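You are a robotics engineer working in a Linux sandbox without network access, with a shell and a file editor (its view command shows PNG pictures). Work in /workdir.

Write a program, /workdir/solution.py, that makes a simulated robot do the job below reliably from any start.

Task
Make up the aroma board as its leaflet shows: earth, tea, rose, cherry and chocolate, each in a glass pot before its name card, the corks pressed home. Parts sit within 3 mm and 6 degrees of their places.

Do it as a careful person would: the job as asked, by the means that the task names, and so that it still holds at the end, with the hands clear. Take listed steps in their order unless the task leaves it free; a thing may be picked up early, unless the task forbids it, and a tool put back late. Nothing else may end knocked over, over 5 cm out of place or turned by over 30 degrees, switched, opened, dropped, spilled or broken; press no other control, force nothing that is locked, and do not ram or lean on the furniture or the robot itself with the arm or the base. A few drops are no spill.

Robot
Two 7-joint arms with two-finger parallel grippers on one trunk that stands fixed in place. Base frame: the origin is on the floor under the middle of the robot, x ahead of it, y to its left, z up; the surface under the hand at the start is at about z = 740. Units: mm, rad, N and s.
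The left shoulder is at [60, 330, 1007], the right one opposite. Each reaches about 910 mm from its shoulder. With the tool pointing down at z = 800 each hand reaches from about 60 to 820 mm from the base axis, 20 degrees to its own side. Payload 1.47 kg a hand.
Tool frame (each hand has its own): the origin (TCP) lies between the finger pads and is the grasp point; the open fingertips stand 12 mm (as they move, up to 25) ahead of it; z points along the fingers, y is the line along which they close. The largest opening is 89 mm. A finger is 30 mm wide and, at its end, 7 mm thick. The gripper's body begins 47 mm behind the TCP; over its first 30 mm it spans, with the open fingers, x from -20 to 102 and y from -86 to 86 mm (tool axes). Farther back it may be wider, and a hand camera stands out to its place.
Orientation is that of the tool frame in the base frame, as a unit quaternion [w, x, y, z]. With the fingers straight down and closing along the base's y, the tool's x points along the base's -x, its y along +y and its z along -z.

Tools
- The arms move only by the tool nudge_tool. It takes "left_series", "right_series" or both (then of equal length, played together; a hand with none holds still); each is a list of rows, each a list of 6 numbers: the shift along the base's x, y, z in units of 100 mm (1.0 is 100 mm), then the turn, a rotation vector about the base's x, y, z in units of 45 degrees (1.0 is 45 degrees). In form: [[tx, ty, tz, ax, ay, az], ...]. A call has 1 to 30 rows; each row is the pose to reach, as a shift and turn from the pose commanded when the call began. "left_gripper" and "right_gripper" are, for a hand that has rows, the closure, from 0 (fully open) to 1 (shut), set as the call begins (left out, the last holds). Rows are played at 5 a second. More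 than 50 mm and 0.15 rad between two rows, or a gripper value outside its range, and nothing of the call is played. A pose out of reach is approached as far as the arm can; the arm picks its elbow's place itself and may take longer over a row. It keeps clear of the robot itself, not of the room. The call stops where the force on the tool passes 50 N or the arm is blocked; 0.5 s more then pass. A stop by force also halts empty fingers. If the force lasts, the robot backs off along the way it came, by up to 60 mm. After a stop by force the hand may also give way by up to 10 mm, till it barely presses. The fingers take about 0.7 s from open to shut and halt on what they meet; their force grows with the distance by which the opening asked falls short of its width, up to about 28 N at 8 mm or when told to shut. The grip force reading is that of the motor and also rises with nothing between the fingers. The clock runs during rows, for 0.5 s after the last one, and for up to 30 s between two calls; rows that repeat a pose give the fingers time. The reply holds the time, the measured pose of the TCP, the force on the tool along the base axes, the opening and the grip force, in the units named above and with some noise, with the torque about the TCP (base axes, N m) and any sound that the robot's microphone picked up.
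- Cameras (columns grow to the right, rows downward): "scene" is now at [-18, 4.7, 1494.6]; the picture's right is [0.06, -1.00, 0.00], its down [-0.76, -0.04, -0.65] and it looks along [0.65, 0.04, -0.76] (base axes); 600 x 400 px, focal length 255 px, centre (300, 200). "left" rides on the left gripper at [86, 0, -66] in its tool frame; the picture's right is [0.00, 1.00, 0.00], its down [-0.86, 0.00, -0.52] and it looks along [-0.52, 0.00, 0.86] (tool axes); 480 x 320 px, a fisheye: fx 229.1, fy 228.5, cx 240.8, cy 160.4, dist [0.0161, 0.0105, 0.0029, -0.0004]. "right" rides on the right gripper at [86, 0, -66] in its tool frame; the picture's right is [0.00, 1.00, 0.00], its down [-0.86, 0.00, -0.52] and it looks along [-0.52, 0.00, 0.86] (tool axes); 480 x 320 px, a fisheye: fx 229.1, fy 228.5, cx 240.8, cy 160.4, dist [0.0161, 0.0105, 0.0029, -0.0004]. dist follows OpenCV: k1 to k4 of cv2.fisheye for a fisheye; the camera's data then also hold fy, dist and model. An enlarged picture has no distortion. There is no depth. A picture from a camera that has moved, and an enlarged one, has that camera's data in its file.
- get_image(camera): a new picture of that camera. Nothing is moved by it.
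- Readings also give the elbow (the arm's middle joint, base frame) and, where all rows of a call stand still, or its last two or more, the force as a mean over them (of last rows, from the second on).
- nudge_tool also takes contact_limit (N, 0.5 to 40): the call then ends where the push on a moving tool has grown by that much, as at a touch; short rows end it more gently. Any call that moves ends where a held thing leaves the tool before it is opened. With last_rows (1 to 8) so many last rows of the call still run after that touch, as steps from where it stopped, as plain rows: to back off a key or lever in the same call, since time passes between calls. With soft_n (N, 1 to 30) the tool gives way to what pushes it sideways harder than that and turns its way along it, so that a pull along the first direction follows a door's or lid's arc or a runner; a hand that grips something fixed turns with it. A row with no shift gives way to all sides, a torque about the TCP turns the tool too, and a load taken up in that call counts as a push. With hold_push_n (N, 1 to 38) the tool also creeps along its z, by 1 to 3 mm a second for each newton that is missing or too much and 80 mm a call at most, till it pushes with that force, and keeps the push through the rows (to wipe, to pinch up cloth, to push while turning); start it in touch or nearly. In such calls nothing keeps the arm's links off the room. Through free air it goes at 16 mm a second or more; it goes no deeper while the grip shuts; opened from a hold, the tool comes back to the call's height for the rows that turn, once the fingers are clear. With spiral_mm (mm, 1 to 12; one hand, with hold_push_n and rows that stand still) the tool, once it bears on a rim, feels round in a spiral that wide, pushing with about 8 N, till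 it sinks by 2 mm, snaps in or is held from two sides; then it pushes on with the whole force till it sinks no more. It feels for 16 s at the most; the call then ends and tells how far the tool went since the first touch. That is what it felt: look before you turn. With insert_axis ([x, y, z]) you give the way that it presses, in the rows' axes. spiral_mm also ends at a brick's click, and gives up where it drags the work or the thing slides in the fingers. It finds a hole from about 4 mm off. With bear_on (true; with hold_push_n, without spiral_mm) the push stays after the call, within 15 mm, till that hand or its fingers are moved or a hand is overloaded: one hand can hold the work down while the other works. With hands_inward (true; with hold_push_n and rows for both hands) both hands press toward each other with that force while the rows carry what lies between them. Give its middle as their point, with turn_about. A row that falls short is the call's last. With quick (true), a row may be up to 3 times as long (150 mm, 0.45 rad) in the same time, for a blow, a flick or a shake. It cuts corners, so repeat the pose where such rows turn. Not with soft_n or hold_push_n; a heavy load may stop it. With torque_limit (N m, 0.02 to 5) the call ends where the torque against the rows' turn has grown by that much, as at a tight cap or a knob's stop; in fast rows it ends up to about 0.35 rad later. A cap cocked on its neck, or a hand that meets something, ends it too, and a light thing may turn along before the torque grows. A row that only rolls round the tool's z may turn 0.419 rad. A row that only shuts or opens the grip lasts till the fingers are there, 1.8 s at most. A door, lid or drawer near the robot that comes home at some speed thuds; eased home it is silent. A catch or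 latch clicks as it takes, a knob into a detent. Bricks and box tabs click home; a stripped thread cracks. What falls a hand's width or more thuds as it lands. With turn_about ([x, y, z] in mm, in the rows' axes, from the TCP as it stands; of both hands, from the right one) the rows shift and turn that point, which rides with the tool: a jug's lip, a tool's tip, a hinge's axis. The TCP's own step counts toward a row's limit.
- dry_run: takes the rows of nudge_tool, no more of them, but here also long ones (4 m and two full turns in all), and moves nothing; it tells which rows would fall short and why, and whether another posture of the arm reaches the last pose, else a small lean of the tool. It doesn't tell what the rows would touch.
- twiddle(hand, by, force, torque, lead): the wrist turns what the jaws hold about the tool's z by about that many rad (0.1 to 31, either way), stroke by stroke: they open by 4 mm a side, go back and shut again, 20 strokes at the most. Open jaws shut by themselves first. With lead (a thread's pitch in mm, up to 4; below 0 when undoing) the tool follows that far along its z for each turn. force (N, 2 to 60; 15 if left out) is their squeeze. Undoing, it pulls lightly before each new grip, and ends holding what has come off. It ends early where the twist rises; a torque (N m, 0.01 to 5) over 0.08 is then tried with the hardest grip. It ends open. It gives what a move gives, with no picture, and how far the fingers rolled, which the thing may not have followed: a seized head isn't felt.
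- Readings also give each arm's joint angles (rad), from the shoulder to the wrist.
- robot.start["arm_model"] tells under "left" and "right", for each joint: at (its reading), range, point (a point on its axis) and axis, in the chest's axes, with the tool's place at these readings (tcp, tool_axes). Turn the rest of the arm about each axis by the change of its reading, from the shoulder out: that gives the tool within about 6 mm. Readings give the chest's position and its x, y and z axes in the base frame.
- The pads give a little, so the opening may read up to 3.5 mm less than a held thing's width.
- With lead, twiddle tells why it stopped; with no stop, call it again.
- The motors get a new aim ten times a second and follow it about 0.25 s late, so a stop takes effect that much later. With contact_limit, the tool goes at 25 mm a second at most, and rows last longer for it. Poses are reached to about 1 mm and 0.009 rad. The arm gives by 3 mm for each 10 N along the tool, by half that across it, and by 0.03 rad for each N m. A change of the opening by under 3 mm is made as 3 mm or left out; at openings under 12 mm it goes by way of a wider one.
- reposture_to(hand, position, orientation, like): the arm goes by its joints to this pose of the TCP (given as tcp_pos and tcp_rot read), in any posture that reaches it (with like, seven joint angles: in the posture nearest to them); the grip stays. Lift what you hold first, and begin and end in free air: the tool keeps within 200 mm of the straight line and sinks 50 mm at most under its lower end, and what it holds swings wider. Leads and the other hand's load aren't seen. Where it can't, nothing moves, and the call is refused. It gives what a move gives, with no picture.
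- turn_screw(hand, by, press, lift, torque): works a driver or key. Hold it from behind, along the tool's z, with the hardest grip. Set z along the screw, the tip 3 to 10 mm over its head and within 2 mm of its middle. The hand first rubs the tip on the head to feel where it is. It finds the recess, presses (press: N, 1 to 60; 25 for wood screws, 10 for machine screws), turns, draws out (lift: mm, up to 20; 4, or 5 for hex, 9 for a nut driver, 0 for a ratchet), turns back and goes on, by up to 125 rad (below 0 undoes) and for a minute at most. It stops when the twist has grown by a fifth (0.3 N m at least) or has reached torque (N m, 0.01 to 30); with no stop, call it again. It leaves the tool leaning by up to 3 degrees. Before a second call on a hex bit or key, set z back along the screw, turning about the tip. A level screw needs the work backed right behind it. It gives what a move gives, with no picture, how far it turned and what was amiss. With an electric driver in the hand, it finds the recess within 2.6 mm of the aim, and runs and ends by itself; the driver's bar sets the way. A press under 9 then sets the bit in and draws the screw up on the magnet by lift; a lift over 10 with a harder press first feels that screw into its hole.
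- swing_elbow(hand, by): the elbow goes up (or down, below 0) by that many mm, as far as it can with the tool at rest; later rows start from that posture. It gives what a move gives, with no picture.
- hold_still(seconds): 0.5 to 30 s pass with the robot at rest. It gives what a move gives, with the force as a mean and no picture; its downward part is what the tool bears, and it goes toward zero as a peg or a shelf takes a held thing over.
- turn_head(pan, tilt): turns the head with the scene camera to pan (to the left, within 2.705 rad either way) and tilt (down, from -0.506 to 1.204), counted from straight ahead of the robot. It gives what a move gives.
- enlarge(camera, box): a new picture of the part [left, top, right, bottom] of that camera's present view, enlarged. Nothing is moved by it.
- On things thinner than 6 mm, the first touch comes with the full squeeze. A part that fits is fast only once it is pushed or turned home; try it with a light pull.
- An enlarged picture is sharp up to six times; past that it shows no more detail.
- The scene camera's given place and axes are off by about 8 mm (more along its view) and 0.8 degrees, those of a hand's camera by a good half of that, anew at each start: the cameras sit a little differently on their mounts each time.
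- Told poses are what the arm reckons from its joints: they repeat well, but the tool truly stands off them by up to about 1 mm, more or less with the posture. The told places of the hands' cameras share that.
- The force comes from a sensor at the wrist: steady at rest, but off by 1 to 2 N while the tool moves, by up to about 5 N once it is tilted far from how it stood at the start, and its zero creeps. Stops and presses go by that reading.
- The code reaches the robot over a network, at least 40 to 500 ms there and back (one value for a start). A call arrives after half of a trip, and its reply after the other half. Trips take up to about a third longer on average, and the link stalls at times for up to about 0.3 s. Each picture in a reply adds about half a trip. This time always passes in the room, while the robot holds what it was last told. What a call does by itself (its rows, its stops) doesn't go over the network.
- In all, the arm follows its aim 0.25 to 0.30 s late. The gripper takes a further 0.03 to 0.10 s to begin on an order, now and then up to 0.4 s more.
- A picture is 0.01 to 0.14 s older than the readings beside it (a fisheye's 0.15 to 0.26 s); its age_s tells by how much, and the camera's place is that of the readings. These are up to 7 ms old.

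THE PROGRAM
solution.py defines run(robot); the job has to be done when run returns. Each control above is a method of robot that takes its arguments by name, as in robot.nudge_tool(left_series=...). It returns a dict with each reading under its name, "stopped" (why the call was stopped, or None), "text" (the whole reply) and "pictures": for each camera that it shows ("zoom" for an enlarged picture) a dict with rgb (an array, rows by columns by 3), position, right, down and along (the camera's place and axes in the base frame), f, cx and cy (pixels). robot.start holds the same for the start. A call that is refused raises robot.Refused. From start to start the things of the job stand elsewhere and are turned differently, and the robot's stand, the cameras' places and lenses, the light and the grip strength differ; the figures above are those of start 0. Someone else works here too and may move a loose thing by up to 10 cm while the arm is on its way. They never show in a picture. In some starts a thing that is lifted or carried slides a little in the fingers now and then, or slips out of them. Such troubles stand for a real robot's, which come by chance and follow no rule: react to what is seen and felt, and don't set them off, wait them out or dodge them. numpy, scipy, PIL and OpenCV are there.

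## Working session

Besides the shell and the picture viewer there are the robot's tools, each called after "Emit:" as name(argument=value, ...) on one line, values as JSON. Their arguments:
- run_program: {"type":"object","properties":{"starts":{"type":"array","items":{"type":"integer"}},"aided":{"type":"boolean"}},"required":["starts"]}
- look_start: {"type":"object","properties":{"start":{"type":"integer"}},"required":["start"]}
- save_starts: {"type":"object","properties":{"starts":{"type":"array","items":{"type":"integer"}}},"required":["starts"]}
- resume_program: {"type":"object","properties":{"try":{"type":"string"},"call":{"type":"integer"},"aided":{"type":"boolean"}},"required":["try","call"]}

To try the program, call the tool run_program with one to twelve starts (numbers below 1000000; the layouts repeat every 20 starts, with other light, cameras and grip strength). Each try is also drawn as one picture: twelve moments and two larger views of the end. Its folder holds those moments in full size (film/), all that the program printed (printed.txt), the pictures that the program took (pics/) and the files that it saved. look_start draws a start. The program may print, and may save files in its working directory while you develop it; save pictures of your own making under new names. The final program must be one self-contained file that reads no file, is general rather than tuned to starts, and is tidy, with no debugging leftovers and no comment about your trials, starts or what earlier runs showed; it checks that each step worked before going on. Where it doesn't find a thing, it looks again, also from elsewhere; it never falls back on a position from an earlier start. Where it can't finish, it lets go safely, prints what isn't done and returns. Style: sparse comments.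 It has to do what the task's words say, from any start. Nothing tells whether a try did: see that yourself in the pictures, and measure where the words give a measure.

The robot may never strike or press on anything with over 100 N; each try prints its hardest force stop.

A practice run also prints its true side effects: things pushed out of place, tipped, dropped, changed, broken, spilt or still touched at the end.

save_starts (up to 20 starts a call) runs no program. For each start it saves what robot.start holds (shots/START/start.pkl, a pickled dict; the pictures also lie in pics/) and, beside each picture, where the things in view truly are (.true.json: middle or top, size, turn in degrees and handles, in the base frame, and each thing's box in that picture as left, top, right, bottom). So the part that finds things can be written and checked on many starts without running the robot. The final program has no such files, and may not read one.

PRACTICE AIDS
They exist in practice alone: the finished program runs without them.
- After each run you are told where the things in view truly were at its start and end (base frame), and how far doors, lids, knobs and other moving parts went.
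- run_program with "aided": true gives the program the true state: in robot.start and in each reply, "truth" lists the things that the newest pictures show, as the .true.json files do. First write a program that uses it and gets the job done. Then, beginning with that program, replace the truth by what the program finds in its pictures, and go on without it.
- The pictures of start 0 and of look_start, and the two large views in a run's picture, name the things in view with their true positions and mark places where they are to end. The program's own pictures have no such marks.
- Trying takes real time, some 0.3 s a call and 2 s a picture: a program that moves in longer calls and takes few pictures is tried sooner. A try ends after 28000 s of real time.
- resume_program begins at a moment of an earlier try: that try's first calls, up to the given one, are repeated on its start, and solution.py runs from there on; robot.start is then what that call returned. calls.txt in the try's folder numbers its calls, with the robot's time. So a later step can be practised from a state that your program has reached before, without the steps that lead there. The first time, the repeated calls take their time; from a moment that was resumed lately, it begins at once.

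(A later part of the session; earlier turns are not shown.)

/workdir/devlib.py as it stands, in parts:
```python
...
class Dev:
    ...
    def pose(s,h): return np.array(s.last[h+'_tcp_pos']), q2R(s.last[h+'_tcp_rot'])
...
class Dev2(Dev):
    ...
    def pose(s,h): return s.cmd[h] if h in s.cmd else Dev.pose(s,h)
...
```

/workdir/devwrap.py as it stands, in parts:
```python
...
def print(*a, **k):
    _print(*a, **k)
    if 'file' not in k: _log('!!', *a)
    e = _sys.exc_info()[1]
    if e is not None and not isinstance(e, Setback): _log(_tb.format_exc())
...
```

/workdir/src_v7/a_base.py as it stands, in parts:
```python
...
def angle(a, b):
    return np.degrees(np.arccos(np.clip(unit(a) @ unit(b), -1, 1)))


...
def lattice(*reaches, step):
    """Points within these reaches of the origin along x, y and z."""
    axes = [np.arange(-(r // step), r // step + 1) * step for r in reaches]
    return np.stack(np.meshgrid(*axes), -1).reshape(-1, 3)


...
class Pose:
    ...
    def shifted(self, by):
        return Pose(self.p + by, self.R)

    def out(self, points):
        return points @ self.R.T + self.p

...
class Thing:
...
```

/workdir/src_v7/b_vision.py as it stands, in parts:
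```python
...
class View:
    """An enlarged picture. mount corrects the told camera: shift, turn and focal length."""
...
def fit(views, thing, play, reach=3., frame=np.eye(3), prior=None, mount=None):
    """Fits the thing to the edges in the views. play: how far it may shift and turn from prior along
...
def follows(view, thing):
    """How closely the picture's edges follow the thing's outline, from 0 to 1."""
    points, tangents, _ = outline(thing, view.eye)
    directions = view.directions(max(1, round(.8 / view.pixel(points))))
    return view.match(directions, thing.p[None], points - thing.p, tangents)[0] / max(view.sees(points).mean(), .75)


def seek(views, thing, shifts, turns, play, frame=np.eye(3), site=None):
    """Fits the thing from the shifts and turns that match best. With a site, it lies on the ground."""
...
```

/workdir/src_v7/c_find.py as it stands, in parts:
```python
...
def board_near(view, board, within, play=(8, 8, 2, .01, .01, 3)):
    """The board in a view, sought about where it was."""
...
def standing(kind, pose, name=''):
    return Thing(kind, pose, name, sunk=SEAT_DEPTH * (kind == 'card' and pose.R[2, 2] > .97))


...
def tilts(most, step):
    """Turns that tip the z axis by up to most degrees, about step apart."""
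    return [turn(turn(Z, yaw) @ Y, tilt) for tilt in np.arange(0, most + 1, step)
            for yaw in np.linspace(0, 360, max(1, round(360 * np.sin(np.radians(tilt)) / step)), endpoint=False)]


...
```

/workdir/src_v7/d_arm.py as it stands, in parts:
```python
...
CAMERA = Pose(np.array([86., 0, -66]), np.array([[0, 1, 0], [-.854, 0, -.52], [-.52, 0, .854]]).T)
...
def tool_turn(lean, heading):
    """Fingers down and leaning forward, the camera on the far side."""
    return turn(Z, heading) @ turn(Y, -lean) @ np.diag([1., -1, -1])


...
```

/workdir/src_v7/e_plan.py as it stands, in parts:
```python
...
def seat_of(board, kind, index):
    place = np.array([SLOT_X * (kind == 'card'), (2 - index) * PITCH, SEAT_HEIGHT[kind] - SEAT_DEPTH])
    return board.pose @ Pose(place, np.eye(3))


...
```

View /workdir/s25.png

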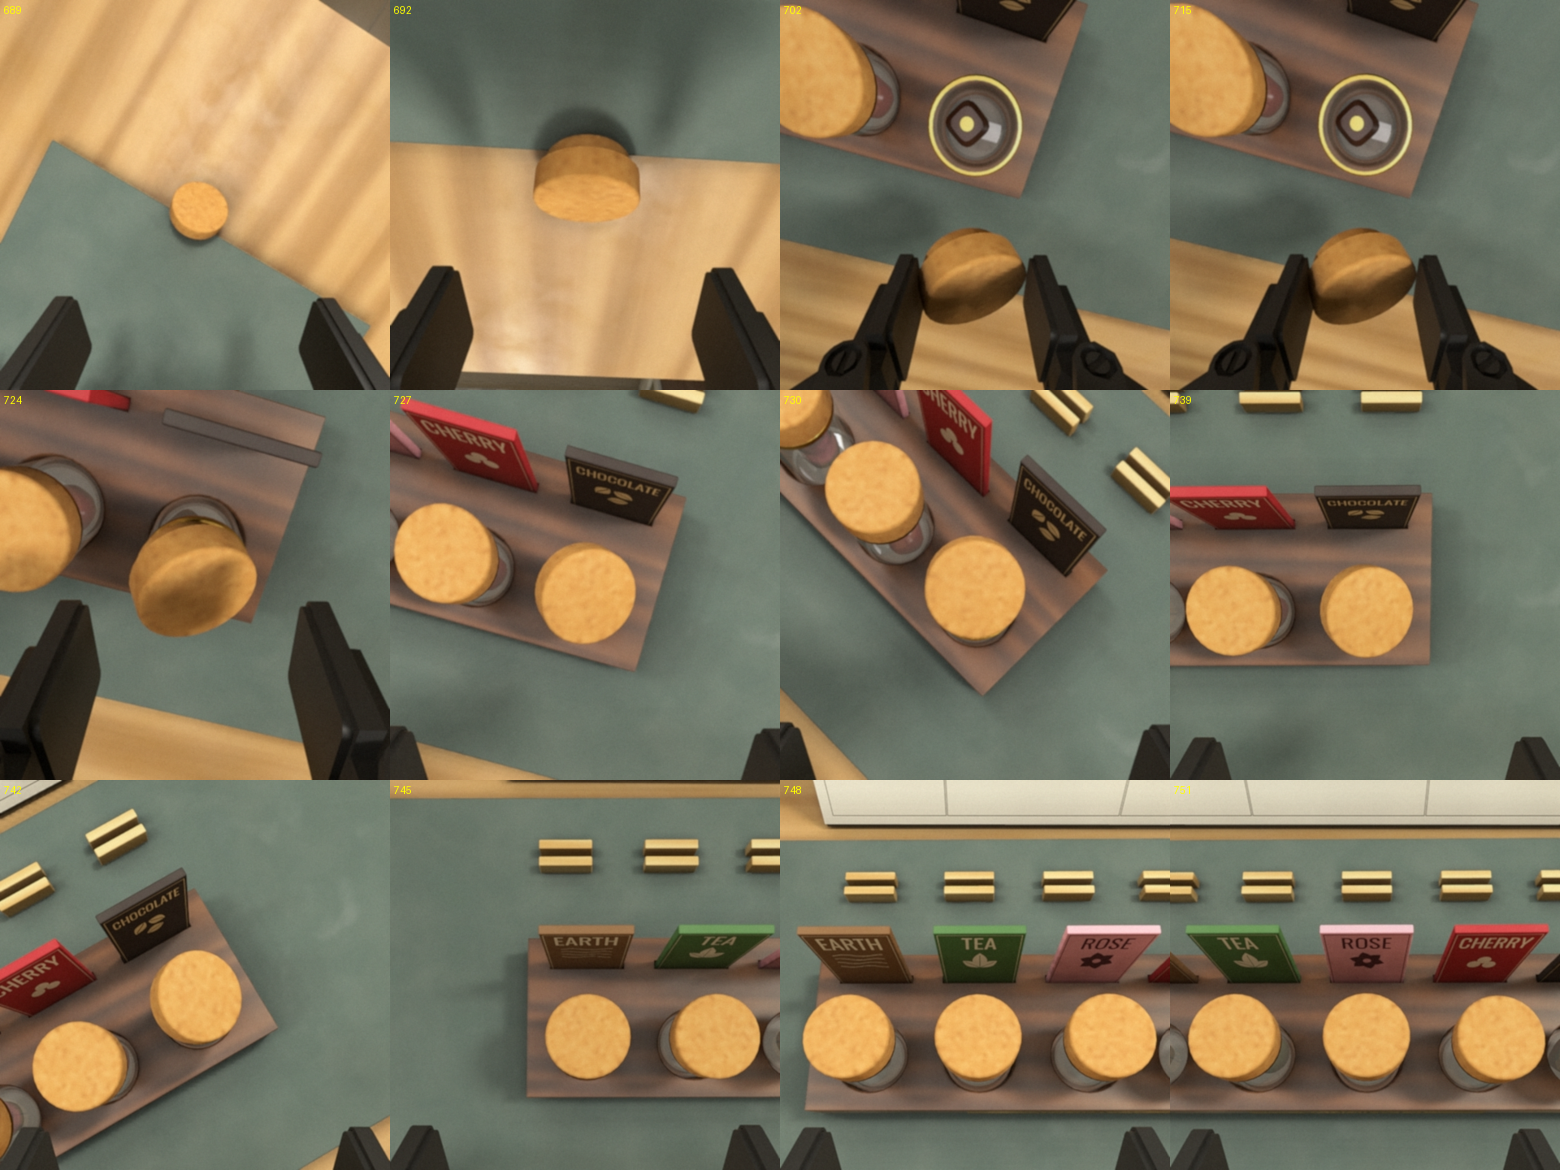

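```bash
cd /workdir && sed -n 90,400p src/a_base.py; cat src/b_vision.py
```

```text
    def shifted(self, by):
        return Pose(self.p + by, self.R)

    def out(self, points):
        return points @ self.R.T + self.p

    def into(self, points):
        return (points - self.p) @ self.R


@dataclass(eq=False)
class Thing:
    kind: str
    pose: Pose
    name: str = ''
    scale: float = 1.
    support: float = 0.
    quality: float = 0.
    likeness: np.ndarray = None
    rim: np.ndarray = None
    sunk: float = 0.  # how much of its foot is hidden in a slot or holder
    close: bool = False  # whether a hand's camera has seen it
    tries: tuple = ()  # the hands that have gone for it in vain

    @property
    def p(self):
        return self.pose.p

    @property
    def axis(self):
        return self.pose.R[:, 2]

    @property
    def half(self):
        return HALF[self.kind] * self.scale

    def hull(self):
        """Points on its surface."""
        if self.kind == 'card':
            return self.pose.out(shell(-self.half, self.half, 10))
        r, _, h = self.half
        foot, neck = (PLUG_RADIUS, PLUG_LENGTH - h) if self.kind == 'cork' else (r, -h / 2)
        rings = [(k * foot, -h) for k in (.25, .5, .75, 1)] + [(r, neck), (r, h / 2), (r, h), (r / 2, h)]
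        return self.pose.out(np.vstack([circle(radius, z, 12)[0] for radius, z in rings]))


def circle(radius, z, count):
    a = np.arange(count) * 2 * np.pi / count
    out = np.c_[np.cos(a), np.sin(a), 0 * a]
    return radius * out + z * Z, np.cross(Z, out)


def segment(a, b, count):
    a, b = np.array(a, float), np.array(b, float)
    t = (np.arange(count)[:, None] + 1) / (count + 1)
    return a + t * (b - a), np.tile(unit(b - a), (count, 1))


# ---------------------------------------------------------------- pictures

class View:
    """An enlarged picture. mount corrects the told camera: shift, turn and focal length."""

    def __init__(self, picture, mount):
        u, _, vt = np.linalg.svd(np.array([picture['right'], picture['down'], picture['along']], float).T)
        self.told = Pose(np.array(picture['position'], float), u @ vt)
        self.told_f = picture['f']
        self.centre = np.array([picture['cx'], picture['cy']]) - .5
        self.rgb = cv2.GaussianBlur(picture['rgb'].astype(np.float32), (0, 0), .8)
        self.blind = np.zeros(self.rgb.shape[:2], np.uint8)
        gx, gy = (cv2.Sobel(np.log(self.rgb + 25), -1, *d, ksize=1) / 2 for d in ((1, 0), (0, 1)))
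        self.tensor = np.dstack([(gx * gx - gy * gy).sum(2), (2 * gx * gy).sum(2), (gx * gx + gy * gy).sum(2)])
        self.noise = max(float(np.sqrt(np.median(self.tensor[..., 2]))), .004)
        self.busy = np.log(cv2.GaussianBlur(self.tensor[..., 2], (0, 0), 2.5) / self.noise ** 2 + 1)
        self.known_directions = {}
        self.correct(mount)

    def correct(self, mount):
        self.pose = self.told @ Pose(mount[:3], spin(mount[3:6]))
        self.eye, self.f = self.pose.p, self.told_f * (1 + mount[6])

    def project(self, points):
        q = self.pose.into(points)
        return q[..., :2] / np.maximum(q[..., 2:], 1) * self.f + self.centre

    def sample(self, image, points, outside=0):
        return lookup(image, self.project(points), outside)

    def sees(self, points):
        return lookup(self.blind, self.project(points), 1, cv2.INTER_NEAREST) == 0

    def hide(self, points):
        pixels = np.clip(self.project(points), -5000, 5000).round().astype(np.int32)
        cv2.fillConvexPoly(self.blind, cv2.convexHull(pixels), 1)
        self.known_directions = {}

    def pixel(self, point):
        """The width of a pixel at that point."""
        return np.mean(self.pose.into(point)[..., 2]) / self.f

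    def near(self, point):
        return length(point - self.eye) < 600

    def directions(self, slack):
        """Per pixel, the doubled angle of the edges within slack pixels, as a vector of length 0 to 1."""
        slack = round(2 * slack) / 2
        if slack not in self.known_directions:
            t = cv2.GaussianBlur(self.tensor * (1 - self.blind[..., None]), (0, 0), max(slack, .8))
            self.known_directions[slack] = t[..., :2] / (t[..., 2:] + 3 * self.noise ** 2)
        return self.known_directions[slack]

    def match(self, directions, centres, points, tangents):
        """How well the edges follow an outline, for each of many places of it."""
        q = (self.pose.into(centres)[:, None] + (points @ self.pose.R)[None]).astype(np.float32)
        t = (tangents @ self.pose.R).astype(np.float32)
        uv = q[..., :2] / np.maximum(q[..., 2:], 1)
        dx, dy = t[:, 0] - uv[..., 0] * t[:, 2], t[:, 1] - uv[..., 1] * t[:, 2]
        d = lookup(directions, uv * self.f + self.centre)
        return ((d[..., 0] * (dy * dy - dx * dx) - d[..., 1] * 2 * dx * dy) / (dx * dx + dy * dy + 1e-6)).mean(1)

    def measure(self, points, tangents, style, reach):
        """Finds the edge next to each point of an outline."""
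        normals = unit(np.cross(points - self.eye, tangents))
        step = self.pixel(points) / 2
        half, inset, shade = style.T[..., None] / [[[step]], [[step]], [[1]]]
        half = np.where(half > 0, np.maximum(half, 2.4), 0)
        reach = np.maximum(np.maximum(reach / step, 3), 1.7 * abs(inset * shade))
        n = int(reach.max())
        m = n + int(max(half.max(), abs(inset).max() + 3)) + 3
        across = points[:, None] + normals[:, None] * (np.arange(-m, m + 1) * step)[None, :, None]
        profile = sum(self.sample(self.rgb, across + tangents[:, None] * k * step) for k in (-4, -2, 0, 2, 4)) / 5
        profile /= profile.mean(1, keepdims=True) + 25
        slope, light = length(profile[:, 2:] - profile[:, :-2]), profile[:, 1:-1].mean(2)
        s, rows = np.meshgrid(np.arange(-n - 1, n + 2.), np.arange(len(points)))

        def at(values, shift):
            return lookup(values, np.dstack([s + m - 1 + shift, rows]))
        sides = [np.maximum(shade * (at(light, inset) - at(light, inset + shift)), 0) for shift in (-4, 4)]
        response = (np.sqrt(at(slope, -half) * at(slope, half)) + 3 * np.sqrt(sides[0] * sides[1])) / self.noise
        before, here, after = response[:, :-2], response[:, 1:-1], response[:, 2:]
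        peaks = here * (here >= before) * (here >= after)
        near = abs(s[:, 1:-1]) / reach
        best = (peaks ** np.where(shade, 2, .5) * np.exp(-near ** 2) * (near <= 1)).argmax(1)
        a, b, c = (v[rows[:, 0], best] for v in (before, peaks, after))
        offsets = (best - n + np.clip((a - c) / np.minimum(2 * (a - 2 * b + c), -1e-6), -.5, .5)) * step
        seen = self.sees(across[:, [m - n, m, m + n]]).all(1)
        return normals, offsets, np.clip(b / 1.5 - .8, 0, 1) * seen, seen


def lookup(image, pixels, outside=0, how=cv2.INTER_LINEAR):
    flat = np.asarray(pixels, np.float32).reshape(-1, 2)
    padded = np.resize(flat, (len(flat) // 512 + 1, 512, 2))
    values = cv2.remap(image, padded, None, how, borderValue=outside)
    return values.reshape(-1, *image.shape[2:])[:len(flat)].reshape(*np.shape(pixels)[:-1], *image.shape[2:])


# ---------------------------------------------------------------- outlines and their fit

def mat_lines(eye):
    a, b, c, d = corners([*-MAT_HALF, 0], [*MAT_HALF, 0])[::2]
    for ends in ((a, b), (b, d), (d, c), (c, a)):
        yield *segment(*ends, 40), 0, 0


def board_lines(eye):
    for k in range(-2, 3):
        points, tangents = circle(RECESS_RADIUS, 0, 24)
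        yield points + k * PITCH * Y, tangents, 0, 0
        a, b = (np.array([SLOT_X, k * PITCH + side * SLOT_LENGTH / 2, 0]) for side in (-1, 1))
        yield *segment(a, b, 8), SLOT_WIDTH / 2 * X, 0
        for end in (a, b):
            yield *segment(end - 2.5 * X, end + 2.5 * X, 2), 0, 0
    for x in (BOARD_FRONT, BOARD_BACK):
        yield *segment([x, -BOARD_END, 0], [x, BOARD_END, 0], 24), 0, 0
    for y in (-BOARD_END, BOARD_END):
        yield *segment([BOARD_FRONT, y, 0], [BOARD_BACK, y, 0], 10), 0, 0


def card_lines(eye):
    t, w, h = HALF['card']
    face = np.copysign(t, eye[0])
    facing = abs(unit(eye - face * X)[0]) > .1
    for side in (-1, 1):
        if facing:
            yield *segment([face, side * w, -h], [face, side * w, h], 20), 0, -side * BORDER_INSET * Y
        if side * eye[1] > w + 15:
            yield *segment([-face, side * w, -h], [-face, side * w, h], 14), 0, 0
        if facing or side * eye[2] > h + 20:
            yield *segment([face, -w, side * h], [face, w, side * h], 10), 0, -side * BORDER_INSET * Z
        if side * eye[2] > h + 20:
            yield *segment([-face, -w, side * h], [-face, w, side * h], 12), 0, 0
            for y in (-w, w):
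                yield *segment([-t, y, side * h], [t, y, side * h], 3), 0, 0


def flanks(eye, radius, low, high, count):
    """The two straight edges of a cylinder."""
    for side in (-1, 1):
        edge = turn(Z, side * np.degrees(np.arccos(radius / length(eye[:2])))) @ unit(eye * [1, 1, 0]) * radius
        yield *segment(edge + low * Z, edge + high * Z, count), 0, 0


def pot_lines(eye):
    """The gilt band, from the mouth to its outer edge; from the side, the glass as well."""
    inner, tangents = circle(MOUTH_RADIUS, RIM_Z, 48)
    outer = circle(MOUTH_RADIUS + 2.55, RIM_Z - .8, 48)[0]
    outer[:, 2] -= 2.9 * (((eye - outer) * outer)[:, :2].sum(1) > 0)
    shown = length(np.cross(tangents, unit(eye - inner))) > .45
    yield (inner + outer)[shown] / 2, tangents[shown], (outer - inner)[shown] / 2, 0
    if abs(unit(eye)[2]) < .55:
        yield from flanks(eye, HALF['pot'][0], -22, 20, 9)


def cork_lines(eye):
    """The edges are rounded, so they show about a millimetre within the cork's ends."""
    r, _, h = HALF['cork'] - [.2, 0, 1]
    neck = PLUG_LENGTH - h
    for radius, z, outward, count in ((r, h, 1, 48), (r, neck, -1, 48), (PLUG_RADIUS, -h, -1, 36)):
        points, tangents = circle(radius, z, count)
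        ray = unit(eye - points)
        shown = (outward * ray[:, 2] > 0) | ((ray * np.cross(tangents, Z)).sum(1) > .12)
        if z < neck < eye[2]:
            shown &= length((points + ray * (neck - z) / ray[:, 2:])[:, :2]) > r + 1
        yield points[shown], tangents[shown], 0, 0
    if length(eye[:2]) > max(2 * r, .4 * abs(eye[2])):
        yield from flanks(eye, r, neck, h, 4)


def aroma_lines(eye):
    R = swing(Z, eye)
    points, tangents = circle(HALF['aroma'][0], 0, 32)
    yield points @ R.T, tangents @ R.T, 0, 0


LINES = {'mat': mat_lines, 'board': board_lines, 'card': card_lines, 'pot': pot_lines, 'cork': cork_lines,
         'aroma': aroma_lines}


def outline(thing, eye):
    """Points on the thing's edges as seen from eye, their tangents and their style. That is the half width
    of a band, how far a thin printed line lies beside the edge, and whether that is light (1) or dark (-1)."""
    eye, parts = thing.pose.into(eye), []
    ink = {'rose': -1, '': 0}.get(thing.name, 1)
    for points, tangents, band, line in LINES[thing.kind](eye):
        normals = unit(np.cross(points - eye, tangents))
        half, inset = abs((normals * band).sum(1)), (normals * line).sum(1)
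        parts.append((points, tangents, np.c_[half, inset, ink * (abs(inset) > .8)]))
    points, tangents, style = (np.concatenate(p) for p in zip(*parts))
    shown = points[:, 2] > (thing.sunk - thing.half[2] if thing.sunk else -np.inf)
    return thing.pose.out(points[shown] * thing.scale), tangents[shown] @ thing.pose.R.T, style[shown]


def robust_step(J, r, weight, width, prior_J, prior_r):
    step = np.zeros(J.shape[1])
    for scale in (4, 2, 1, 1):
        w = weight / (1 + ((r - J @ step) / (width * scale)) ** 2) ** 2 / width ** 2 / 4
        step = np.linalg.solve(J.T @ (J * w[:, None]) + prior_J.T @ prior_J, J.T @ (w * r) + prior_J.T @ prior_r)
    return step


def fit(views, thing, play, reach=3., frame=np.eye(3), prior=None, mount=None):
    """Fits the thing to the edges in the views. play: how far it may shift and turn from prior along
    frame's axes. The arm's true place varies, so all views but the last may be a little off.
    If mount is given, that correction of the views' camera is fitted too, in place."""
    thing, prior = replace(thing), prior or thing.pose
    lumpy = thing.kind == 'aroma'
    slips = np.zeros((len(views), 3))
    spread = np.r_[play[:3], np.radians(play[3:]), .08 if lumpy else 1e-4,
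                   [1e-6] * 7 if mount is None else [8, 8, 12, .015, .015, .015, .003],
                   np.ones(slips.size - 3), [1e-4] * 3]
    prior_J = np.eye(len(spread))
    prior_J[:3, :3] = prior_J[3:6, 3:6] = frame.T
    prior_J /= spread[:, None]
    for share in (1, .7, .45, .3, .2, .2):
        rows = []
        for i, view in enumerate(views):
            points, tangents, style = outline(thing, view.eye - slips[i])
            width = max(.5 * view.pixel(points), .8 if lumpy else .15)
            arm, ray, R = points - thing.p, points - view.eye, view.pose.R
            normals, offsets, weight, seen = view.measure(points + slips[i], tangents, style,
                                                          max(reach * share, 3 * width))
            J = np.c_[normals, np.cross(arm, normals), (arm * normals).sum(1),
                      -normals @ R, -np.cross(ray, normals) @ R, ((ray @ R) * (normals @ R))[:, :2].sum(1),
                      np.kron(np.eye(len(views))[i], normals)]
            rows.append((J, offsets, weight, seen, np.full(len(J), width), np.full(len(J), i)))
        J, offsets, weight, seen, width, which = (np.concatenate(v) for v in zip(*rows))
        off = np.r_[prior.p - thing.p, rotvec(prior.R @ thing.pose.R.T), 1 - thing.scale,
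                    np.zeros(7) if mount is None else -mount, -slips.ravel()]
        step = robust_step(J, offsets, weight, np.maximum(width, reach * share / 5), prior_J, prior_J @ off)
        thing.pose = Pose(thing.p + step[:3], spin(step[3:6]) @ thing.pose.R)
        thing.scale *= 1 + step[6]
        slips += step[14:].reshape(-1, 3)
        if mount is not None:
            mount += step[7:14]
            for view in views:
                view.correct(mount)
    hits = np.bincount(which, weight * (abs(offsets - J @ step) < 2 * width))
    thing.support = (hits / np.maximum(np.bincount(which, seen), np.minimum(np.bincount(which) / 2, 50))).min()
    return thing


def follows(view, thing):
    """How closely the picture's edges follow the thing's outline, from 0 to 1."""
    points, tangents, _ = outline(thing, view.eye)
    directions = view.directions(max(1, round(.8 / view.pixel(points))))
    return view.match(directions, thing.p[None], points - thing.p, tangents)[0] / max(view.sees(points).mean(), .75)


def seek(views, thing, shifts, turns, play, frame=np.eye(3), site=None):
    """Fits the thing from the shifts and turns that match best. With a site, it lies on the ground."""
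    pivot, starts = outline(thing, views[-1].eye)[0].mean(0), []
    for R in turns:
        turned = replace(thing, pose=Pose(pivot + R @ (thing.p - pivot), R @ thing.pose.R))
        moves = shifts + site.lift(turned.hull() + (shifts * [1, 1, 0])[:, None])[:, None] * Z if site else shifts
        scores = -.003 * length(shifts) - .03 * length(rotvec(R))
        for view in views:
            points, tangents, _ = outline(turned, view.eye)
            directions = view.directions(1 / view.pixel(thing.p))
            scores += view.match(directions, turned.p + moves, points[::2] - turned.p, tangents[::2]) / len(views)
        starts.append((scores.max(), replace(turned, pose=turned.pose.shifted(moves[scores.argmax()]))))
    chosen = []
    for _, start in sorted(starts, key=lambda s: -s[0]):
        if len(chosen) < 3 or len(chosen) < 8 and all(apart(start.pose, other.pose) > 9 for other in chosen):
            chosen.append(start)

    def merit(t):
        astray = .005 * length(t.p - thing.p) + (.05 * max(abs(site.lift(t.hull())) - 2, 0) if site else 0)
        return t.support + np.mean([follows(v, t) for v in views]) - astray
    return max((fit(views, start, play, 2.5, frame) for start in [thing, *chosen]), key=merit)
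```

```bash
cd /workdir && cat src/c_find.py; cat build.py; ls *.py; cat devwrap.py 2>/dev/null
```

```text
# ---------------------------------------------------------------- finding things

# Colours as log red/green, log blue/green and log brightness, all relative to the mat.
WOOD_TINT, TINT_SPREAD = np.array([.33, -.28, .35]), np.array([.15, .11, .3])
TINTS = {'card': {'earth': [(.46, -.43, -.45), (.42, -.32, .1)], 'tea': [(-.21, -.57, -.55), (-.24, -.43, .05)],
                  'rose': [(.51, .08, .04), (.37, .14, .7)],
                  'cherry': [(1.5, .05, -.55), (1.5, .2, 0), (1.15, .14, .1)],
                  'chocolate': [(.38, -.15, -1.2), (.3, 0, -.5)]},
         'aroma': {'earth': [(.37, -.25, -.08)], 'tea': [(.04, -.46, -.2)], 'rose': [(.82, .2, -.6), (.55, .2, .35)],
                   'cherry': [(1.5, .05, -.45), (1.15, .07, -.2)],
                   'chocolate': [(.4, -.1, -.55), (.44, -.28, -1.15), (.44, -.5, -.65)]}}

# Places on a card's face: its name, its emblem and its blank foot.
PRINT = lattice(0, 8, 0, step=4) + 29 * Z, lattice(0, 9, 0, step=3) + 6 * Z, lattice(0, 12, 6, step=6)[::2] - 19 * Z


def grid(low, high, step):
    x, y = np.meshgrid(np.arange(low[0], high[0], step), np.arange(low[1], high[1], step), indexing='ij')
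    return np.dstack([x, y, 0 * x])


def find_mat(view):
    """The grey-green patch on the wooden table, or None."""
    step, low = 3, np.array([250, -1000])
    points = grid(low, [950, 1000], step) + (TABLE_Z + MAT_THICKNESS) * Z
    seen, rgb = view.sees(points), view.sample(view.rgb, points) + 1
    if not seen.any():
        return None
    redness = rgb[..., 0] / rgb[..., 2]
    r, g, b = np.moveaxis(rgb / np.median(rgb[seen & (redness >= np.median(redness[seen]))], 0), -1, 0)
    mask = (seen & (r < .82 * g) & (r > .5 * g) & (b > 1.12 * g) & (g > .35) & (g < 1)).astype(np.uint8)
    mask = cv2.morphologyEx(cv2.medianBlur(mask, 7), cv2.MORPH_CLOSE, np.ones((9, 9), np.uint8))
    blobs = cv2.findContours(mask, cv2.RETR_EXTERNAL, cv2.CHAIN_APPROX_SIMPLE)[0]
    if not blobs:
        return None
    (y, x), size, tilt = cv2.minAreaRect(max(blobs, key=cv2.contourArea))
    if (abs(np.sort(size) * step / 2 - MAT_HALF) > 30).any():
        return None
    start = Pose(np.r_[low + step * np.array([x, y]), points[0, 0, 2]], turn(Z, (45 - tilt) % 90 - 45))
    return fit([view], Thing('mat', start), [20, 20, 10, .01, .01, 3], 15)


@dataclass
class Site:
    mat: Thing
    board: Thing = None
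    holders: tuple = ()

    def beyond_mat(self, points):
        return (abs(self.mat.pose.into(points)[..., :2]) - MAT_HALF).max(-1)

    def beyond_board(self, points):
        x, y, _ = np.moveaxis(self.board.pose.into(points), -1, 0)
        return np.maximum(np.maximum(BOARD_FRONT - x, x - BOARD_BACK), abs(y) - BOARD_END)

    def ground(self, points, margin=0.):
        """The height of the table, the mat or the board, whichever is highest within that margin."""
        base = self.board.p[2] - BOARD_THICKNESS - MAT_THICKNESS * (self.beyond_mat(points) > margin)
        return np.where(self.beyond_board(points) > margin, base, self.board.p[2])

    def lift(self, hull, doubt=1.5):
        """How far a thing has to go up to lie on the ground, whose steps are in doubt by so much."""
        return (self.ground(hull, -doubt) - hull[..., 2]).max(-1)

    def resting(self, thing, eye):
        """A fallen thing that seems sunk in the ground is nearer to the eye than it seems."""
        up = max(self.lift(thing.hull(), 4), 0) if fallen(thing) else 0
        return replace(thing, pose=thing.pose.shifted((eye - thing.p) / (eye - thing.p)[2] * up))

    def on_mat(self, view, step):
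        points = self.mat.pose.out(grid(-MAT_HALF, MAT_HALF, step).reshape(-1, 3))
        return points[view.sees(points)]

    def white(self, view):
        """The mat's colour in a view, to take the camera's cast and exposure out of other colours."""
        points = self.on_mat(view, 6)
        rgb = view.sample(view.rgb, points[self.beyond_board(points) > 15]) + 1
        if len(rgb) < 30:
            wood = np.exp([WOOD_TINT[0], 0, WOOD_TINT[1]])
            return np.median(view.rgb[view.blind == 0], 0) / (wood / wood.mean() * np.exp(WOOD_TINT[2]))
        redness = rgb[:, 0] / rgb[:, 1]
        return np.median(rgb[redness <= np.median(redness)], 0)


def find_board(view, site):
    centres = site.on_mat(view, 5) + BOARD_THICKNESS * Z
    if not len(centres):
        return None
    directions, best = view.directions(2.5 / view.pixel(site.mat.p)), (0, None)
    for yaw in np.arange(-24, 25, 2):
        R = site.mat.pose.R @ turn(Z, yaw)
        points, tangents, _ = outline(Thing('board', Pose(np.zeros(3), R)), 1000 * Z)
        scores = view.match(directions, centres, points[::3], tangents[::3])
        if scores.max() > best[0]:
            best = scores.max(), Pose(centres[scores.argmax()], R)
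    board = best[1] and fit([view], Thing('board', best[1]), [20, 20, 8, .01, .01, 5], 6)
    return board if board and board.support > .3 else None


def board_near(view, board, within, play=(8, 8, 2, .01, .01, 3)):
    """The board in a view, sought about where it was."""
    centres = board.p + grid([-within] * 2, [within + 1] * 2, 4).reshape(-1, 3)
    directions, best = view.directions(2 / view.pixel(board.p)), (-1, None)
    for yaw in np.arange(-1, 1.1, 10 / within) * within / 8:
        R = turn(Z, yaw) @ board.pose.R
        points, tangents, _ = outline(Thing('board', Pose(np.zeros(3), R)), 1000 * Z)
        scores = view.match(directions, centres, points[::2], tangents[::2])
        if scores.max() > best[0]:
            best = scores.max(), Pose(centres[scores.argmax()], R)
    return fit([view], replace(board, pose=best[1]), play, 6)


def postures(kind, site, upset):
    """The ways in which such a thing may stand and, after a fall, those in which it may lie."""
    def leaning(tilt, count, roll=0):
        return [turn(Z, yaw) @ turn(Y, tilt) @ turn(Z, roll) for yaw in np.arange(count) * 360 / count]
    if kind == 'pot':
        return [[np.eye(3)] + leaning(20, 8)] + [leaning(90, 30)] * upset
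    if kind == 'cork':
        return [[np.eye(3)] + leaning(20, 8) + leaning(35, 8)] + [leaning(90, 20) + leaning(180, 1)] * upset
    if kind == 'card':
        yaws = range(-90, 90, 10) if upset else range(-30, 31, 10)
        toppled = [R for tilt in (106, 90, 76, 62, 45, 25) for roll in ((-28, 0, 28) if tilt > 70 else (0,))
                   for R in leaning(tilt, 36, roll)]
        return [[site.board.pose.R @ turn(Z, yaw) for yaw in yaws]] + [toppled] * upset
    return [[np.eye(3)]]


def standing(kind, pose, name=''):
    return Thing(kind, pose, name, sunk=SEAT_DEPTH * (kind == 'card' and pose.R[2, 2] > .97))


def fallen(thing):
    return not thing.sunk if thing.kind == 'card' else thing.kind != 'aroma' and thing.axis[2] < .5


def tint(view, points, white):
    r, g, b = np.moveaxis((view.sample(view.rgb, points) + 5) / white, -1, 0)
    return np.log(np.stack([r / g, b / g, (r + g + b) / 3], -1))


def likeness(tints, kind):
    """For each name, how much of the thing has its colour."""
    gaps = [(((tints[..., None, :] - TINTS[kind][name]) / TINT_SPREAD) ** 2).sum(-1).min(-1) for name in NAMES]
    return np.exp(-np.array(gaps) / 2).mean(-1)


def printed(view, card, centres):
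    """How clearly a card shows a name and an emblem over a blank foot, from 0 to 1, for each of its places."""
    face = np.sign((view.eye - centres[0]) @ card.pose.R[:, 0]) * card.half[0] * X
    zones = (centres[:, None] + (zone + face) @ card.pose.R.T for zone in PRINT)
    name, emblem, foot = (view.sample(view.busy, zone) * view.sees(zone) for zone in zones)
    return np.clip(np.minimum(name.mean(1), emblem.mean(1)) - np.median(foot, 1) - 1, 0, 2) / 2


def glassy(view, pot, centres):
    """How much paler a pot's body is than the ground on both sides of it, from 0 to 1, for each of its places."""
    aside = unit(np.cross(pot.axis, view.eye - centres))[:, None]
    spine = centres[:, None] + np.outer([-18, -7, 4, 15], pot.axis)
    blue = [np.median(view.sample(view.rgb, spine + k * aside)[..., 2], 1) + 5 for k in (-29, -15, 0, 15, 29)]
    return np.clip(5 * np.log(np.min(blue[1:4], 0) / np.maximum(blue[0], blue[4])) + .2, 0, 1) * view.sees(spine).all(1)


def near_print(view, points, white):
    """Whether there is something busy amid a card's colour just above these points."""
    middles = points[:, None] + np.outer([3, 13, 23, 33], Z)
    busy = view.sample(view.busy, middles[..., None, :] + circle(5, 0, 5)[0]).mean(-1) > 2.3
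    busy[busy] = likeness(tint(view, middles[busy][:, None] + circle(17, 0, 10)[0], white), 'card').max(0) > .2
    return busy.any(1)


def candidates(view, site, kind, turns, places, step, white):
    """Fits of the outlines that match best on a grid of places."""
    depth = site.mat.pose.into(places)[..., 0]
    inside = view.sees(places + site.mat.p[2] * Z) & (depth < MAT_HALF[0] + 15) & (depth > -MAT_HALF[0] - 190)
    toppled = fallen(standing(kind, Pose(np.zeros(3), turns[0])))
    if toppled and kind == 'card':
        inside &= view.near(places + site.mat.p[2] * Z)
        inside[inside] = near_print(view, places[inside] + site.mat.p[2] * Z, white)
    if not inside.any():
        return []
    spots, middle = places[inside], places[inside].mean(0) + site.mat.p[2] * Z
    directions = view.directions(.4 * step / view.pixel(middle))
    scores, heights = np.zeros((2, len(turns), *inside.shape), np.float32)
    for score, height, R in zip(scores, heights, turns):
        shape = standing(kind, Pose(np.zeros(3), R))
        facing = R[:, 2] * (-1 if R[2, 2] < -.5 else 1)
        eye = 1000 * facing if kind in ('pot', 'cork') and not toppled else view.eye - middle
        points, tangents, _ = outline(shape, eye)
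        hull = shape.pose.out(corners(-shape.half, shape.half)) if kind == 'card' else shape.hull()[::5]
        height[inside] = site.lift(spots[:, None] + hull, 6)
        centres = spots + height[inside][:, None] * Z
        merit = view.match(directions, centres, points[::2], tangents[::2])
        if toppled and kind == 'card':
            merit *= printed(view, shape, centres)
        elif toppled and kind == 'pot':
            merit = .7 * merit + .3 * glassy(view, shape, centres)
        elif kind == 'card':
            merit -= angle(R[:, 0], site.board.pose.R[:, 0]) / 750
        elif kind != 'aroma' and not toppled:
            merit = merit * (abs(unit(view.eye - centres) @ facing) > .3) - .04 * (R[2, 2] < .99)
        score[inside] = merit * (centres[:, 2] + hull[:, 2].min() - site.ground(spots) < 4)
    best, found = scores.max(0), []
    peaks = np.argwhere((best == maximum_filter(best, 2 * int(9 / step) + 1)) & (best > .35))
    for i, j in sorted(peaks, key=lambda ij: -best[tuple(ij)])[:20]:
        k = scores[:, i, j].argmax()
        start = standing(kind, Pose(places[i, j] + heights[k, i, j] * Z, turns[k]))
        lean = .01 if kind == 'aroma' else 2 if start.axis[2] > .99 else 6
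        play = [8, 8, 4 if toppled and kind == 'card' else 1.5, lean, lean, 10]
        found.append(site.resting(fit([view], start, play, step + 1), view.eye))
    return found


def face_of(thing, eye):
    """Points spread over the side of the thing that shows its colour."""
    spots = np.vstack([circle(r, 0, 16)[0] for r in (.25, .45, .62, .78)])
    if thing.kind == 'card':
        return thing.pose.out((spots[:, [2, 0, 1]] + np.sign(thing.pose.into(eye)[0]) * X) * thing.half)
    if thing.kind == 'aroma' or fallen(thing):
        return thing.p + min(thing.half) * spots @ swing(Z, eye - thing.p).T
    return thing.pose.out((spots + np.sign(thing.pose.into(eye)[2]) * Z) * thing.half)


def gilding(view, pot):
    """The share of the rim that is yellower or brighter than what lies on both sides of it."""
    points, tangents, style = outline(pot, view.eye)
    aside = (style[:, 0] + max(.8, 2 * view.pixel(points)))[:, None] * unit(np.cross(points - view.eye, tangents))
    rim, gold = view.sample(view.rgb, points), np.array([[.3, .7, -1], [.2, .8, 0]]).T
    inner, outer = ((rim - view.sample(view.rgb, points + side * aside)) @ gold for side in (-1, 1))
    counted = (style[:, 0] > 0) & view.sees(points)
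    return (np.minimum(inner, outer).max(1) > 4)[counted].sum() / max(counted.sum(), 16)


def judged(view, thing, white):
    """The thing with its quality, from its edges and its colour."""
    tints = tint(view, face_of(thing, view.eye), white)
    _, blue, bright = np.median(tints, 0)
    corky = blue < -.35 and bright > -.1
    quality, facing = follows(view, thing), abs(unit(view.eye - thing.p) @ thing.axis) > .25
    if thing.kind == 'pot':
        gold = gilding(view, thing)
        if fallen(thing):
            quality = (.55 * quality + .3 * gold + .35 * glassy(view, thing, thing.p[None])[0]) * (gold > .1)
        else:
            quality = (.7 * quality + .4 * gold) * (facing and gold >= .3 * view.near(thing.p))
        quality *= not corky
    elif thing.kind == 'cork':
        quality *= corky * (1 if fallen(thing) else 1.1 * facing)
    else:
        thing.likeness = likeness(tints, thing.kind)
        thing.name = NAMES[thing.likeness.argmax()]
        quality *= min(1, .4 + 2 * thing.likeness.max())
    if thing.kind == 'card':
        clear = printed(view, thing, thing.p[None])[0]
        quality *= .8 + .35 * clear if thing.sunk else clear * (1 if -.15 < thing.axis[2] < .65 else .85)
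    return replace(thing, quality=quality)


def covers(view, front, behind):
    """Whether the second thing's place in the picture is already explained by the first."""
    hull = cv2.convexHull(view.project(front.hull()).astype(np.float32))
    spots = [outline(behind, view.eye)[0].mean(0)] + [behind.pose.out(RIM_Z * Z)] * (behind.kind == 'pot')
    inside = max(cv2.pointPolygonTest(hull, view.project(s).tolist(), True) for s in spots) * view.pixel(front.p)
    if front.kind == 'pot' and behind.kind != 'pot' and behind.quality > .7:
        return length(front.p - behind.p) < 25
    return inside > (-8 if behind.kind == 'pot' and (front.kind == 'pot' or fallen(behind)) else -1)


def find_things(view, site, kinds, middle, half, upset):
    """The things of these kinds in a part of the table, the surest first."""
    step = 4 if view.pixel(middle) > .7 else 3
    places, white = grid(middle[:2] - half, middle[:2] + half, step), site.white(view)
    found = [judged(view, thing, white) for kind in kinds for turns in postures(kind, site, kind in upset)
             for thing in candidates(view, site, kind, turns, places, step, white)]
    found += [judged(view, pin_down([view], t, site), white) for t in found
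              if t.kind == 'card' and t.quality > .45 and t.support < .9 and view.near(t.p)]
    for thing in found:
        thing.quality -= .15 * (site.beyond_board(thing.p) < (-3 if thing.kind == 'card' else 8))
    kept = []
    for thing in sorted(found, key=lambda t: -t.quality - .3 * (t.kind == 'card') + .18 * fallen(t)):
        if min(thing.quality, thing.support) > .45 and not any(covers(view, other, thing) for other in kept):
            kept.append(thing)
    return kept


def name_them(things, names):
    """The things that best match these names, one each."""
    if not things:
        return []
    merit = np.array([[t.quality + t.likeness[NAMES.index(n)] for n in names] for t in things])
    pairs = [(things[i], names[j]) for i, j in zip(*linear_sum_assignment(-merit))]
    for thing, name in pairs:
        thing.name = name
    return [thing for thing, name in pairs if thing.likeness[NAMES.index(name)] > .08]


def tilts(most, step):
    """Turns that tip the z axis by up to most degrees, about step apart."""
    return [turn(turn(Z, yaw) @ Y, tilt) for tilt in np.arange(0, most + 1, step)
            for yaw in np.linspace(0, 360, max(1, round(360 * np.sin(np.radians(tilt)) / step)), endpoint=False)]


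def pin_down(views, thing, site):
    """The thing's pose from close views, sought widely about the given one."""
    R, reach = thing.pose.R, lattice(12, 12, 2, step=2)
    if thing.kind == 'aroma':
        return seek(views, thing, reach, [np.eye(3)], [8, 8, 2, .01, .01, .01])
    if thing.sunk:
        turns = [turn(Z, yaw) for yaw in range(-18, 19, 3)]
        return seek(views, thing, lattice(10, 10, 0, step=1), turns, [8, 8, 1, 2, 2, 10])
    turns = [R @ t @ R.T for t in tilts(42, 7)]
    if thing.kind == 'card':
        turns = [turn(Z, yaw) @ R @ turn(Y, a) @ turn(Z, b) @ R.T
                 for yaw in (-6, 0, 6) for a in range(-18, 19, 6) for b in (-24, -12, 0, 12, 24)]
    return site.resting(seek(views, thing, reach, turns, [8, 8, 2, 6, 6, 6], site=site), views[-1].eye)
import glob,sys
s=''.join(open(f).read() for f in sorted(glob.glob('/workdir/src/*.py')))
if 'final' not in sys.argv:
    s+=open('/workdir/devwrap.py').read()
    for a in sys.argv[1:]: s+=open(a).read()
open('/workdir/solution.py','w').write(s); compile(s,'solution.py','exec'); print(len(s.splitlines()),'lines')
ar.py
build.py
devlib.py
devwrap.py
dropper.py
ds.py
endv.py
ev.py
ev2.py
explore1.py
explore2.py
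explore3.py
explore4.py
explore5.py
explore6.py
fing.py
fit0.py
fit1.py
k1.py
kin.py
kin0.py
lg.py
sheet.py
show1.py
solution.py
summ.py
summ2.py
t1.py
t10.py
t2.py
t3.py
t4.py
t5.py
t6.py
t7.py
t8.py
t9.py
tl.py
tr.py
tr2.py
u1.py
u10.py
u11.py
u12.py
u13.py
u14.py
u15.py
u2.py
u3.py
u4.py
u5.py
u6.py
u7.py
u8.py
u9.py
vis0.py
w1.py
w2.py
w3.py
w4.py
w5.py
w6.py
w7.py
w8.py
x1.py
x10.py
x2.py
x3.py
x4.py
x5.py
x6.py
x7.py
x8.py
x9.py
y1.py
y2.py
y3.py
y4.py
y5.py
y6.py
y7.py
y8.py


# ======================= development wrapper (not part of the final program) =======================
import pickle as _pk, traceback as _tb, sys as _sys, time as _time
_LOG = open('log.txt', 'w')
_PICS = []
_print = print
def _log(*a):
    _print(*a, file=_LOG); _LOG.flush()
def _f(v, n=1): return np.round(np.asarray(v, float), n).tolist()
def _desc(t):
    return None if t is None else f"{t.kind}{':' + t.name if t.name else ''}@{_f(t.p)} rot{_f(np.degrees(rotvec(t.pose.R)))} s{t.support:.2f} q{t.quality:.2f}" + (f' k{t.scale:.2f}' if t.kind == 'aroma' else '')
class _Spy:
    def __init__(s, r): s._r = r; s.start = r.start; s.Refused = r.Refused; s.n = 0; s.t = 0; s.truth = None
    def __getattr__(s, name):
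        def call(**k):
            who = '<'.join(f.name for f in _tb.extract_stack()[-2:-7:-1] if f.name not in ('play', '_w', '<genexpr>', '<listcomp>'))
            s.n += 1
            try: r = getattr(s._r, name)(**k)
            except s.Refused as e:
                _log(f'#{s.n} {name} REFUSED {e} {who}'); raise
            s.t = r.get('time_s', s.t)
            if r.get('truth'): s.truth = r['truth']
            if name in ('enlarge', 'get_image'):
                p = r['pictures']['zoom' if name == 'enlarge' else k['camera']]
                _PICS.append(dict(n=s.n, who=who, cam=k['camera'], pic={a: b for a, b in p.items() if a != 'rgb'}, truth=r.get('truth'),
                                  state=_state()))
                _log(f'#{s.n} pic {k} {who}')
            elif name == 'dry_run':
                if 'every row is in reach' not in r: _log(f'#{s.n} dry', r['text'][:200], who)
            elif name in ('nudge_tool', 'reposture_to'):
                h = k.get('hand') or ('left' if 'left_series' in k else 'right')
                hand = [x for x in _JOB[0].hands if x.side == h][0]
                goal = np.array(k['position']) if 'position' in k else hand.aim.p + 100 * np.array(k[h + '_series'][-1][:3])
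                _log(f"#{s.n} t{s.t} {h[0]} {name[:5]} {who} {r[h + '_tcp_pos']} e{_f(r[h + '_tcp_pos'] - goal)} F{r[h + '_wrist_force']} w{r[h + '_gripper_width']}/{r[h + '_grasp_force']} q{_f(r[h + '_joint angles'])}",
                     (r['stopped'] or '')[:130], r.get('heard', ''))
            return r
        return call
_JOB = []
def _pack(t): return t and dict(kind=t.kind, p=t.p.copy(), R=t.pose.R.copy(), name=t.name, scale=t.scale, quality=t.quality, sunk=t.sunk, close=t.close, likeness=t.likeness)
def _state():
    j = _JOB[0]
    return dict(hands={h.side: dict(p=h.pose.p, R=h.pose.R, mount=h.mount.copy(), opening=h.opening, load=_pack(h.load)) for h in j.hands},
                head=j.head_mount.copy(), loose=[_pack(t) for t in j.loose], done=set(j.done), upset=set(j.upset), holders=[(h.p, h.R) for h in j.site.holders] if j.site else [],
                mat=j.site and _pack(j.site.mat), board=j.site and _pack(j.site.board))
def _true(job, t):
    key = {'pot': 'glass pot', 'cork': 'cork', 'card': 'name card'}.get(t.kind, '')
    c = [x for x in job.robot.truth or [] if isinstance(x, dict) and key in x['name'] and (key or not any(k in x['name'] for k in ('pot', 'cork', 'card')))]
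    x = min(c, key=lambda x: length(t.p - x['centre']), default=None)
    return '' if not x or length(t.p - x['centre']) > 40 else f"TRUE d{_f(t.p - x['centre'])} tilt{x['tilt']} yaw{x['yaw']}"
def _wrap(cls, name, after):
    f = getattr(cls, name)
    def _w(*a, **k):
        r = f(*a, **k)
        try: _log('  *', name, after(r, *a))
        except Exception as e: _log('  *', name, 'LOGERR', repr(e))
        return r
    setattr(cls, name, _w)
_init = Job.__init__
def _i(s, r): _JOB.append(s); _init(s, r)
Job.__init__ = _i
_wrap(Job, 'calibrate', lambda r, j, h: f'{_f(h.mount[:3])} {_f(np.degrees(h.mount[3:6]), 2)} {_desc(j.site.board)}')
_wrap(Job, 'survey', lambda r, j: ''.join('\n      ' + _desc(t) for t in j.loose))
_wrap(Job, 'scan', lambda r, j, at, k, *a: f'{_f(at)} ' + ''.join('\n      ' + _desc(t) for t in j.loose if t.kind == k))
_wrap(Job, 'choose', lambda r, j, k, i: f'==== {k} {i} ' + (f'{_desc(r[0])} {r[1].hand.side} cost{r[1].cost:.1f} aside={r[1].aside}' if r else 'none'))
_wrap(Job, 'spot', lambda r, j, *a: _desc(r[0]) + ' ' + _true(j, r[0]))
_wrap(Job, 'confirm', lambda r, j, h, t, v: _desc(t) + ' ' + _true(j, t))
_wrap(Job, 'fetch', lambda r, j, *a: f'cost{r.cost:.1f} width{r.width:.1f} head{heading_of(r.pick.R):.0f} aside={r.aside} L{np.degrees(np.arctan2(r.grip.R[0, 2], -r.grip.R[2, 2])):.0f} load {_desc(r.hand.load)}')
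_wrap(Job, 'check_load', lambda r, j, h, v: _desc(h.load) + ' ' + _true(j, h.held()))
_wrap(Job, 'find_seat', lambda r, j, v, k, i: r and f'{_f(r.p)} {_desc(j.site.board)}')
_wrap(Job, 'seen_seated', lambda r, j, v, k, i: r and f'{_desc(r)} off{_f(r.p - j.seat(k, i).p)} ' + _true(j, r))
_wrap(Job, 'press', lambda r, *a: r)
def print(*a, **k):
    _print(*a, **k)
    if 'file' not in k: _log('!!', *a)
    e = _sys.exc_info()[1]
    if e is not None and not isinstance(e, Setback): _log(_tb.format_exc())
_run = run
def run(robot):
    spy = _Spy(robot)
    try: _run(spy)
    except Exception:
        _log(_tb.format_exc()); _print(_tb.format_exc()[-500:])
    finally:
        _pk.dump(_PICS, open('pics.pkl', 'wb')); _print('calls', spy.n, 't', spy.t, 'cpu', round(_time.process_time()))
```

```bash
cd /workdir && cat > off.py <<'E'
import json,glob,os,numpy as np
from PIL import Image
exec(''.join(open(f).read() for f in sorted(glob.glob('/workdir/src/*.py'))))
def pic(run,n):
    d=json.load(open(f'/workdir/runs/{run}/pics/{n:03d}_zoom.json')); d['rgb']=np.array(Image.open(f'/workdir/runs/{run}/pics/{n:03d}_zoom.png').convert('RGB')); return d
def zooms(run): return sorted(int(os.path.basename(p).split('_')[0]) for p in glob.glob(f'/workdir/runs/{run}/pics/*_zoom.png'))
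def calib(run,y):
    z=zooms(run)[1:13]; out={}
    for side,ns in (('left',z[:6]),('right',z[6:])):
        m=np.zeros(7); vs=[View(pic(run,n),m) for n in ns]
        b=board_near(vs[0],Thing('board',Pose(np.array([611.,y,777.5]),np.eye(3))),25)
        for r in (12,5,2): b=fit(vs,b,[20,20,6,.01,.01,3],r,mount=m)
        out[side]=m
    return out,b
def D(t): return f"{np.round(t.p,1)} axis {np.round(t.axis,2)} tilt {angle(t.axis,Z):.1f} s{t.support:.2f}"
E
cat > z1.py <<'E'
from off import *
run='019_start25'
M,b=calib(run,0); print(M,D(b))
import pickle; pickle.dump((M,b.p,b.pose.R),open('cal25.pkl','wb'))
seat=standing('cork',seat_of(b,'cork',4))
for n in (724,727,730,739,742,957):
    v=View(pic(run,n),M['right'])
    s=seek([v],seat,lattice(4,4,0,step=1),[np.eye(3)],[6,6,3,4,4,2])
    t=seek([v],replace(seat,pose=seat.pose.shifted(5*Z)),lattice(8,8,2,step=2),tilts(28,7),[6,6,2,6,6,2])
    print(n,'plain',np.round(s.p-seat.p,1),D(s),f'{follows(v,s):.2f}','| tilted',np.round(t.p-seat.p,1),D(t),f'{follows(v,t):.2f}')
# the load
for n in (702,715):
    d=pic(run,n); v=View(d,M['right'])
    for lean in (0,10,20):
        R=tool_turn(lean,15); p=np.array(d['position'])-R@CAMERA.p
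        print(lean,np.round(p,1),np.round((R@CAMERA.R).T@np.array(d['along']),3))
E
python z1.py
```

```text
{'left': array([ 8.31505584e-01, -4.71520901e+00, -6.77684803e+00, -6.26425754e-03,
       -1.86610706e-03, -1.90785883e-04, -2.29139514e-04]), 'right': array([ 1.71307934e+00,  2.56821908e+00,  7.43181859e+00, -7.10629997e-03,
       -3.91103327e-03, -9.32054791e-03, -5.57087058e-04])} [608.5   0.  778. ] axis [-0.  0.  1.] tilt 0.0 s0.78
724 plain [-0.5  0.8 -0.3] [ 608.6 -143.2  815.7] axis [0.04 0.01 1.  ] tilt 2.1 s0.42 0.74 | tilted [0.7 2.5 8.3] [ 609.8 -141.4  824.4] axis [-0.27 -0.42  0.87] tilt 29.9 s0.66 0.83
727 plain [-0.7  1.4  4.8] [ 608.4 -142.5  820.8] axis [-0.01 -0.01  1.  ] tilt 0.9 s0.75 0.93 | tilted [0.7 2.2 8.1] [ 609.8 -141.7  824.1] axis [-0.19 -0.15  0.97] tilt 13.8 s0.85 0.94
730 plain [-1.  -0.8  4.9] [ 608.  -144.8  821. ] axis [-0.03  0.05  1.  ] tilt 3.0 s0.85 0.94 | tilted [-1.5  1.5  8.8] [ 607.6 -142.4  824.8] axis [ 0.02 -0.19  0.98] tilt 11.3 s0.92 0.95
739 plain [-5.7  0.6 -1.3] [ 603.4 -143.4  814.8] axis [-0.  0.  1.] tilt 0.2 s0.29 0.77 | tilted [-6.5 -1.7  2.5] [ 602.6 -145.7  818.5] axis [0.01 0.29 0.96] tilt 16.6 s0.56 0.83
742 plain [-5.1  5.7 -1.9] [ 603.9 -138.3  814.2] axis [ 0.01 -0.04  1.  ] tilt 2.4 s0.51 0.85 | tilted [-7.4  6.1  3.7] [ 601.7 -137.9  819.7] axis [-0.11 -0.43  0.89] tilt 26.5 s0.60 0.85
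957 plain [-0.3 -1.2 -1.8] [ 608.8 -145.2  814.2] axis [-0.    0.01  1.  ] tilt 0.4 s0.40 0.93 | tilted [-0.6  0.5  7.7] [ 608.5 -143.4  823.8] axis [-0.02 -0.01  1.  ] tilt 1.3 s0.88 0.94
0 [ 530.8 -163.8  882.6] [ 0.002 -0.173  0.985]
10 [ 543.2 -160.5  868.7] [0.002 0.    1.   ]
20 [ 557.6 -156.6  857.2] [0.002 0.174 0.985]
0 [ 530.7 -163.9  882.3] [ 0.002 -0.172  0.985]
10 [ 543.1 -160.6  868.4] [0.002 0.002 1.   ]
20 [ 557.5 -156.7  856.9] [0.002 0.176 0.984]
```

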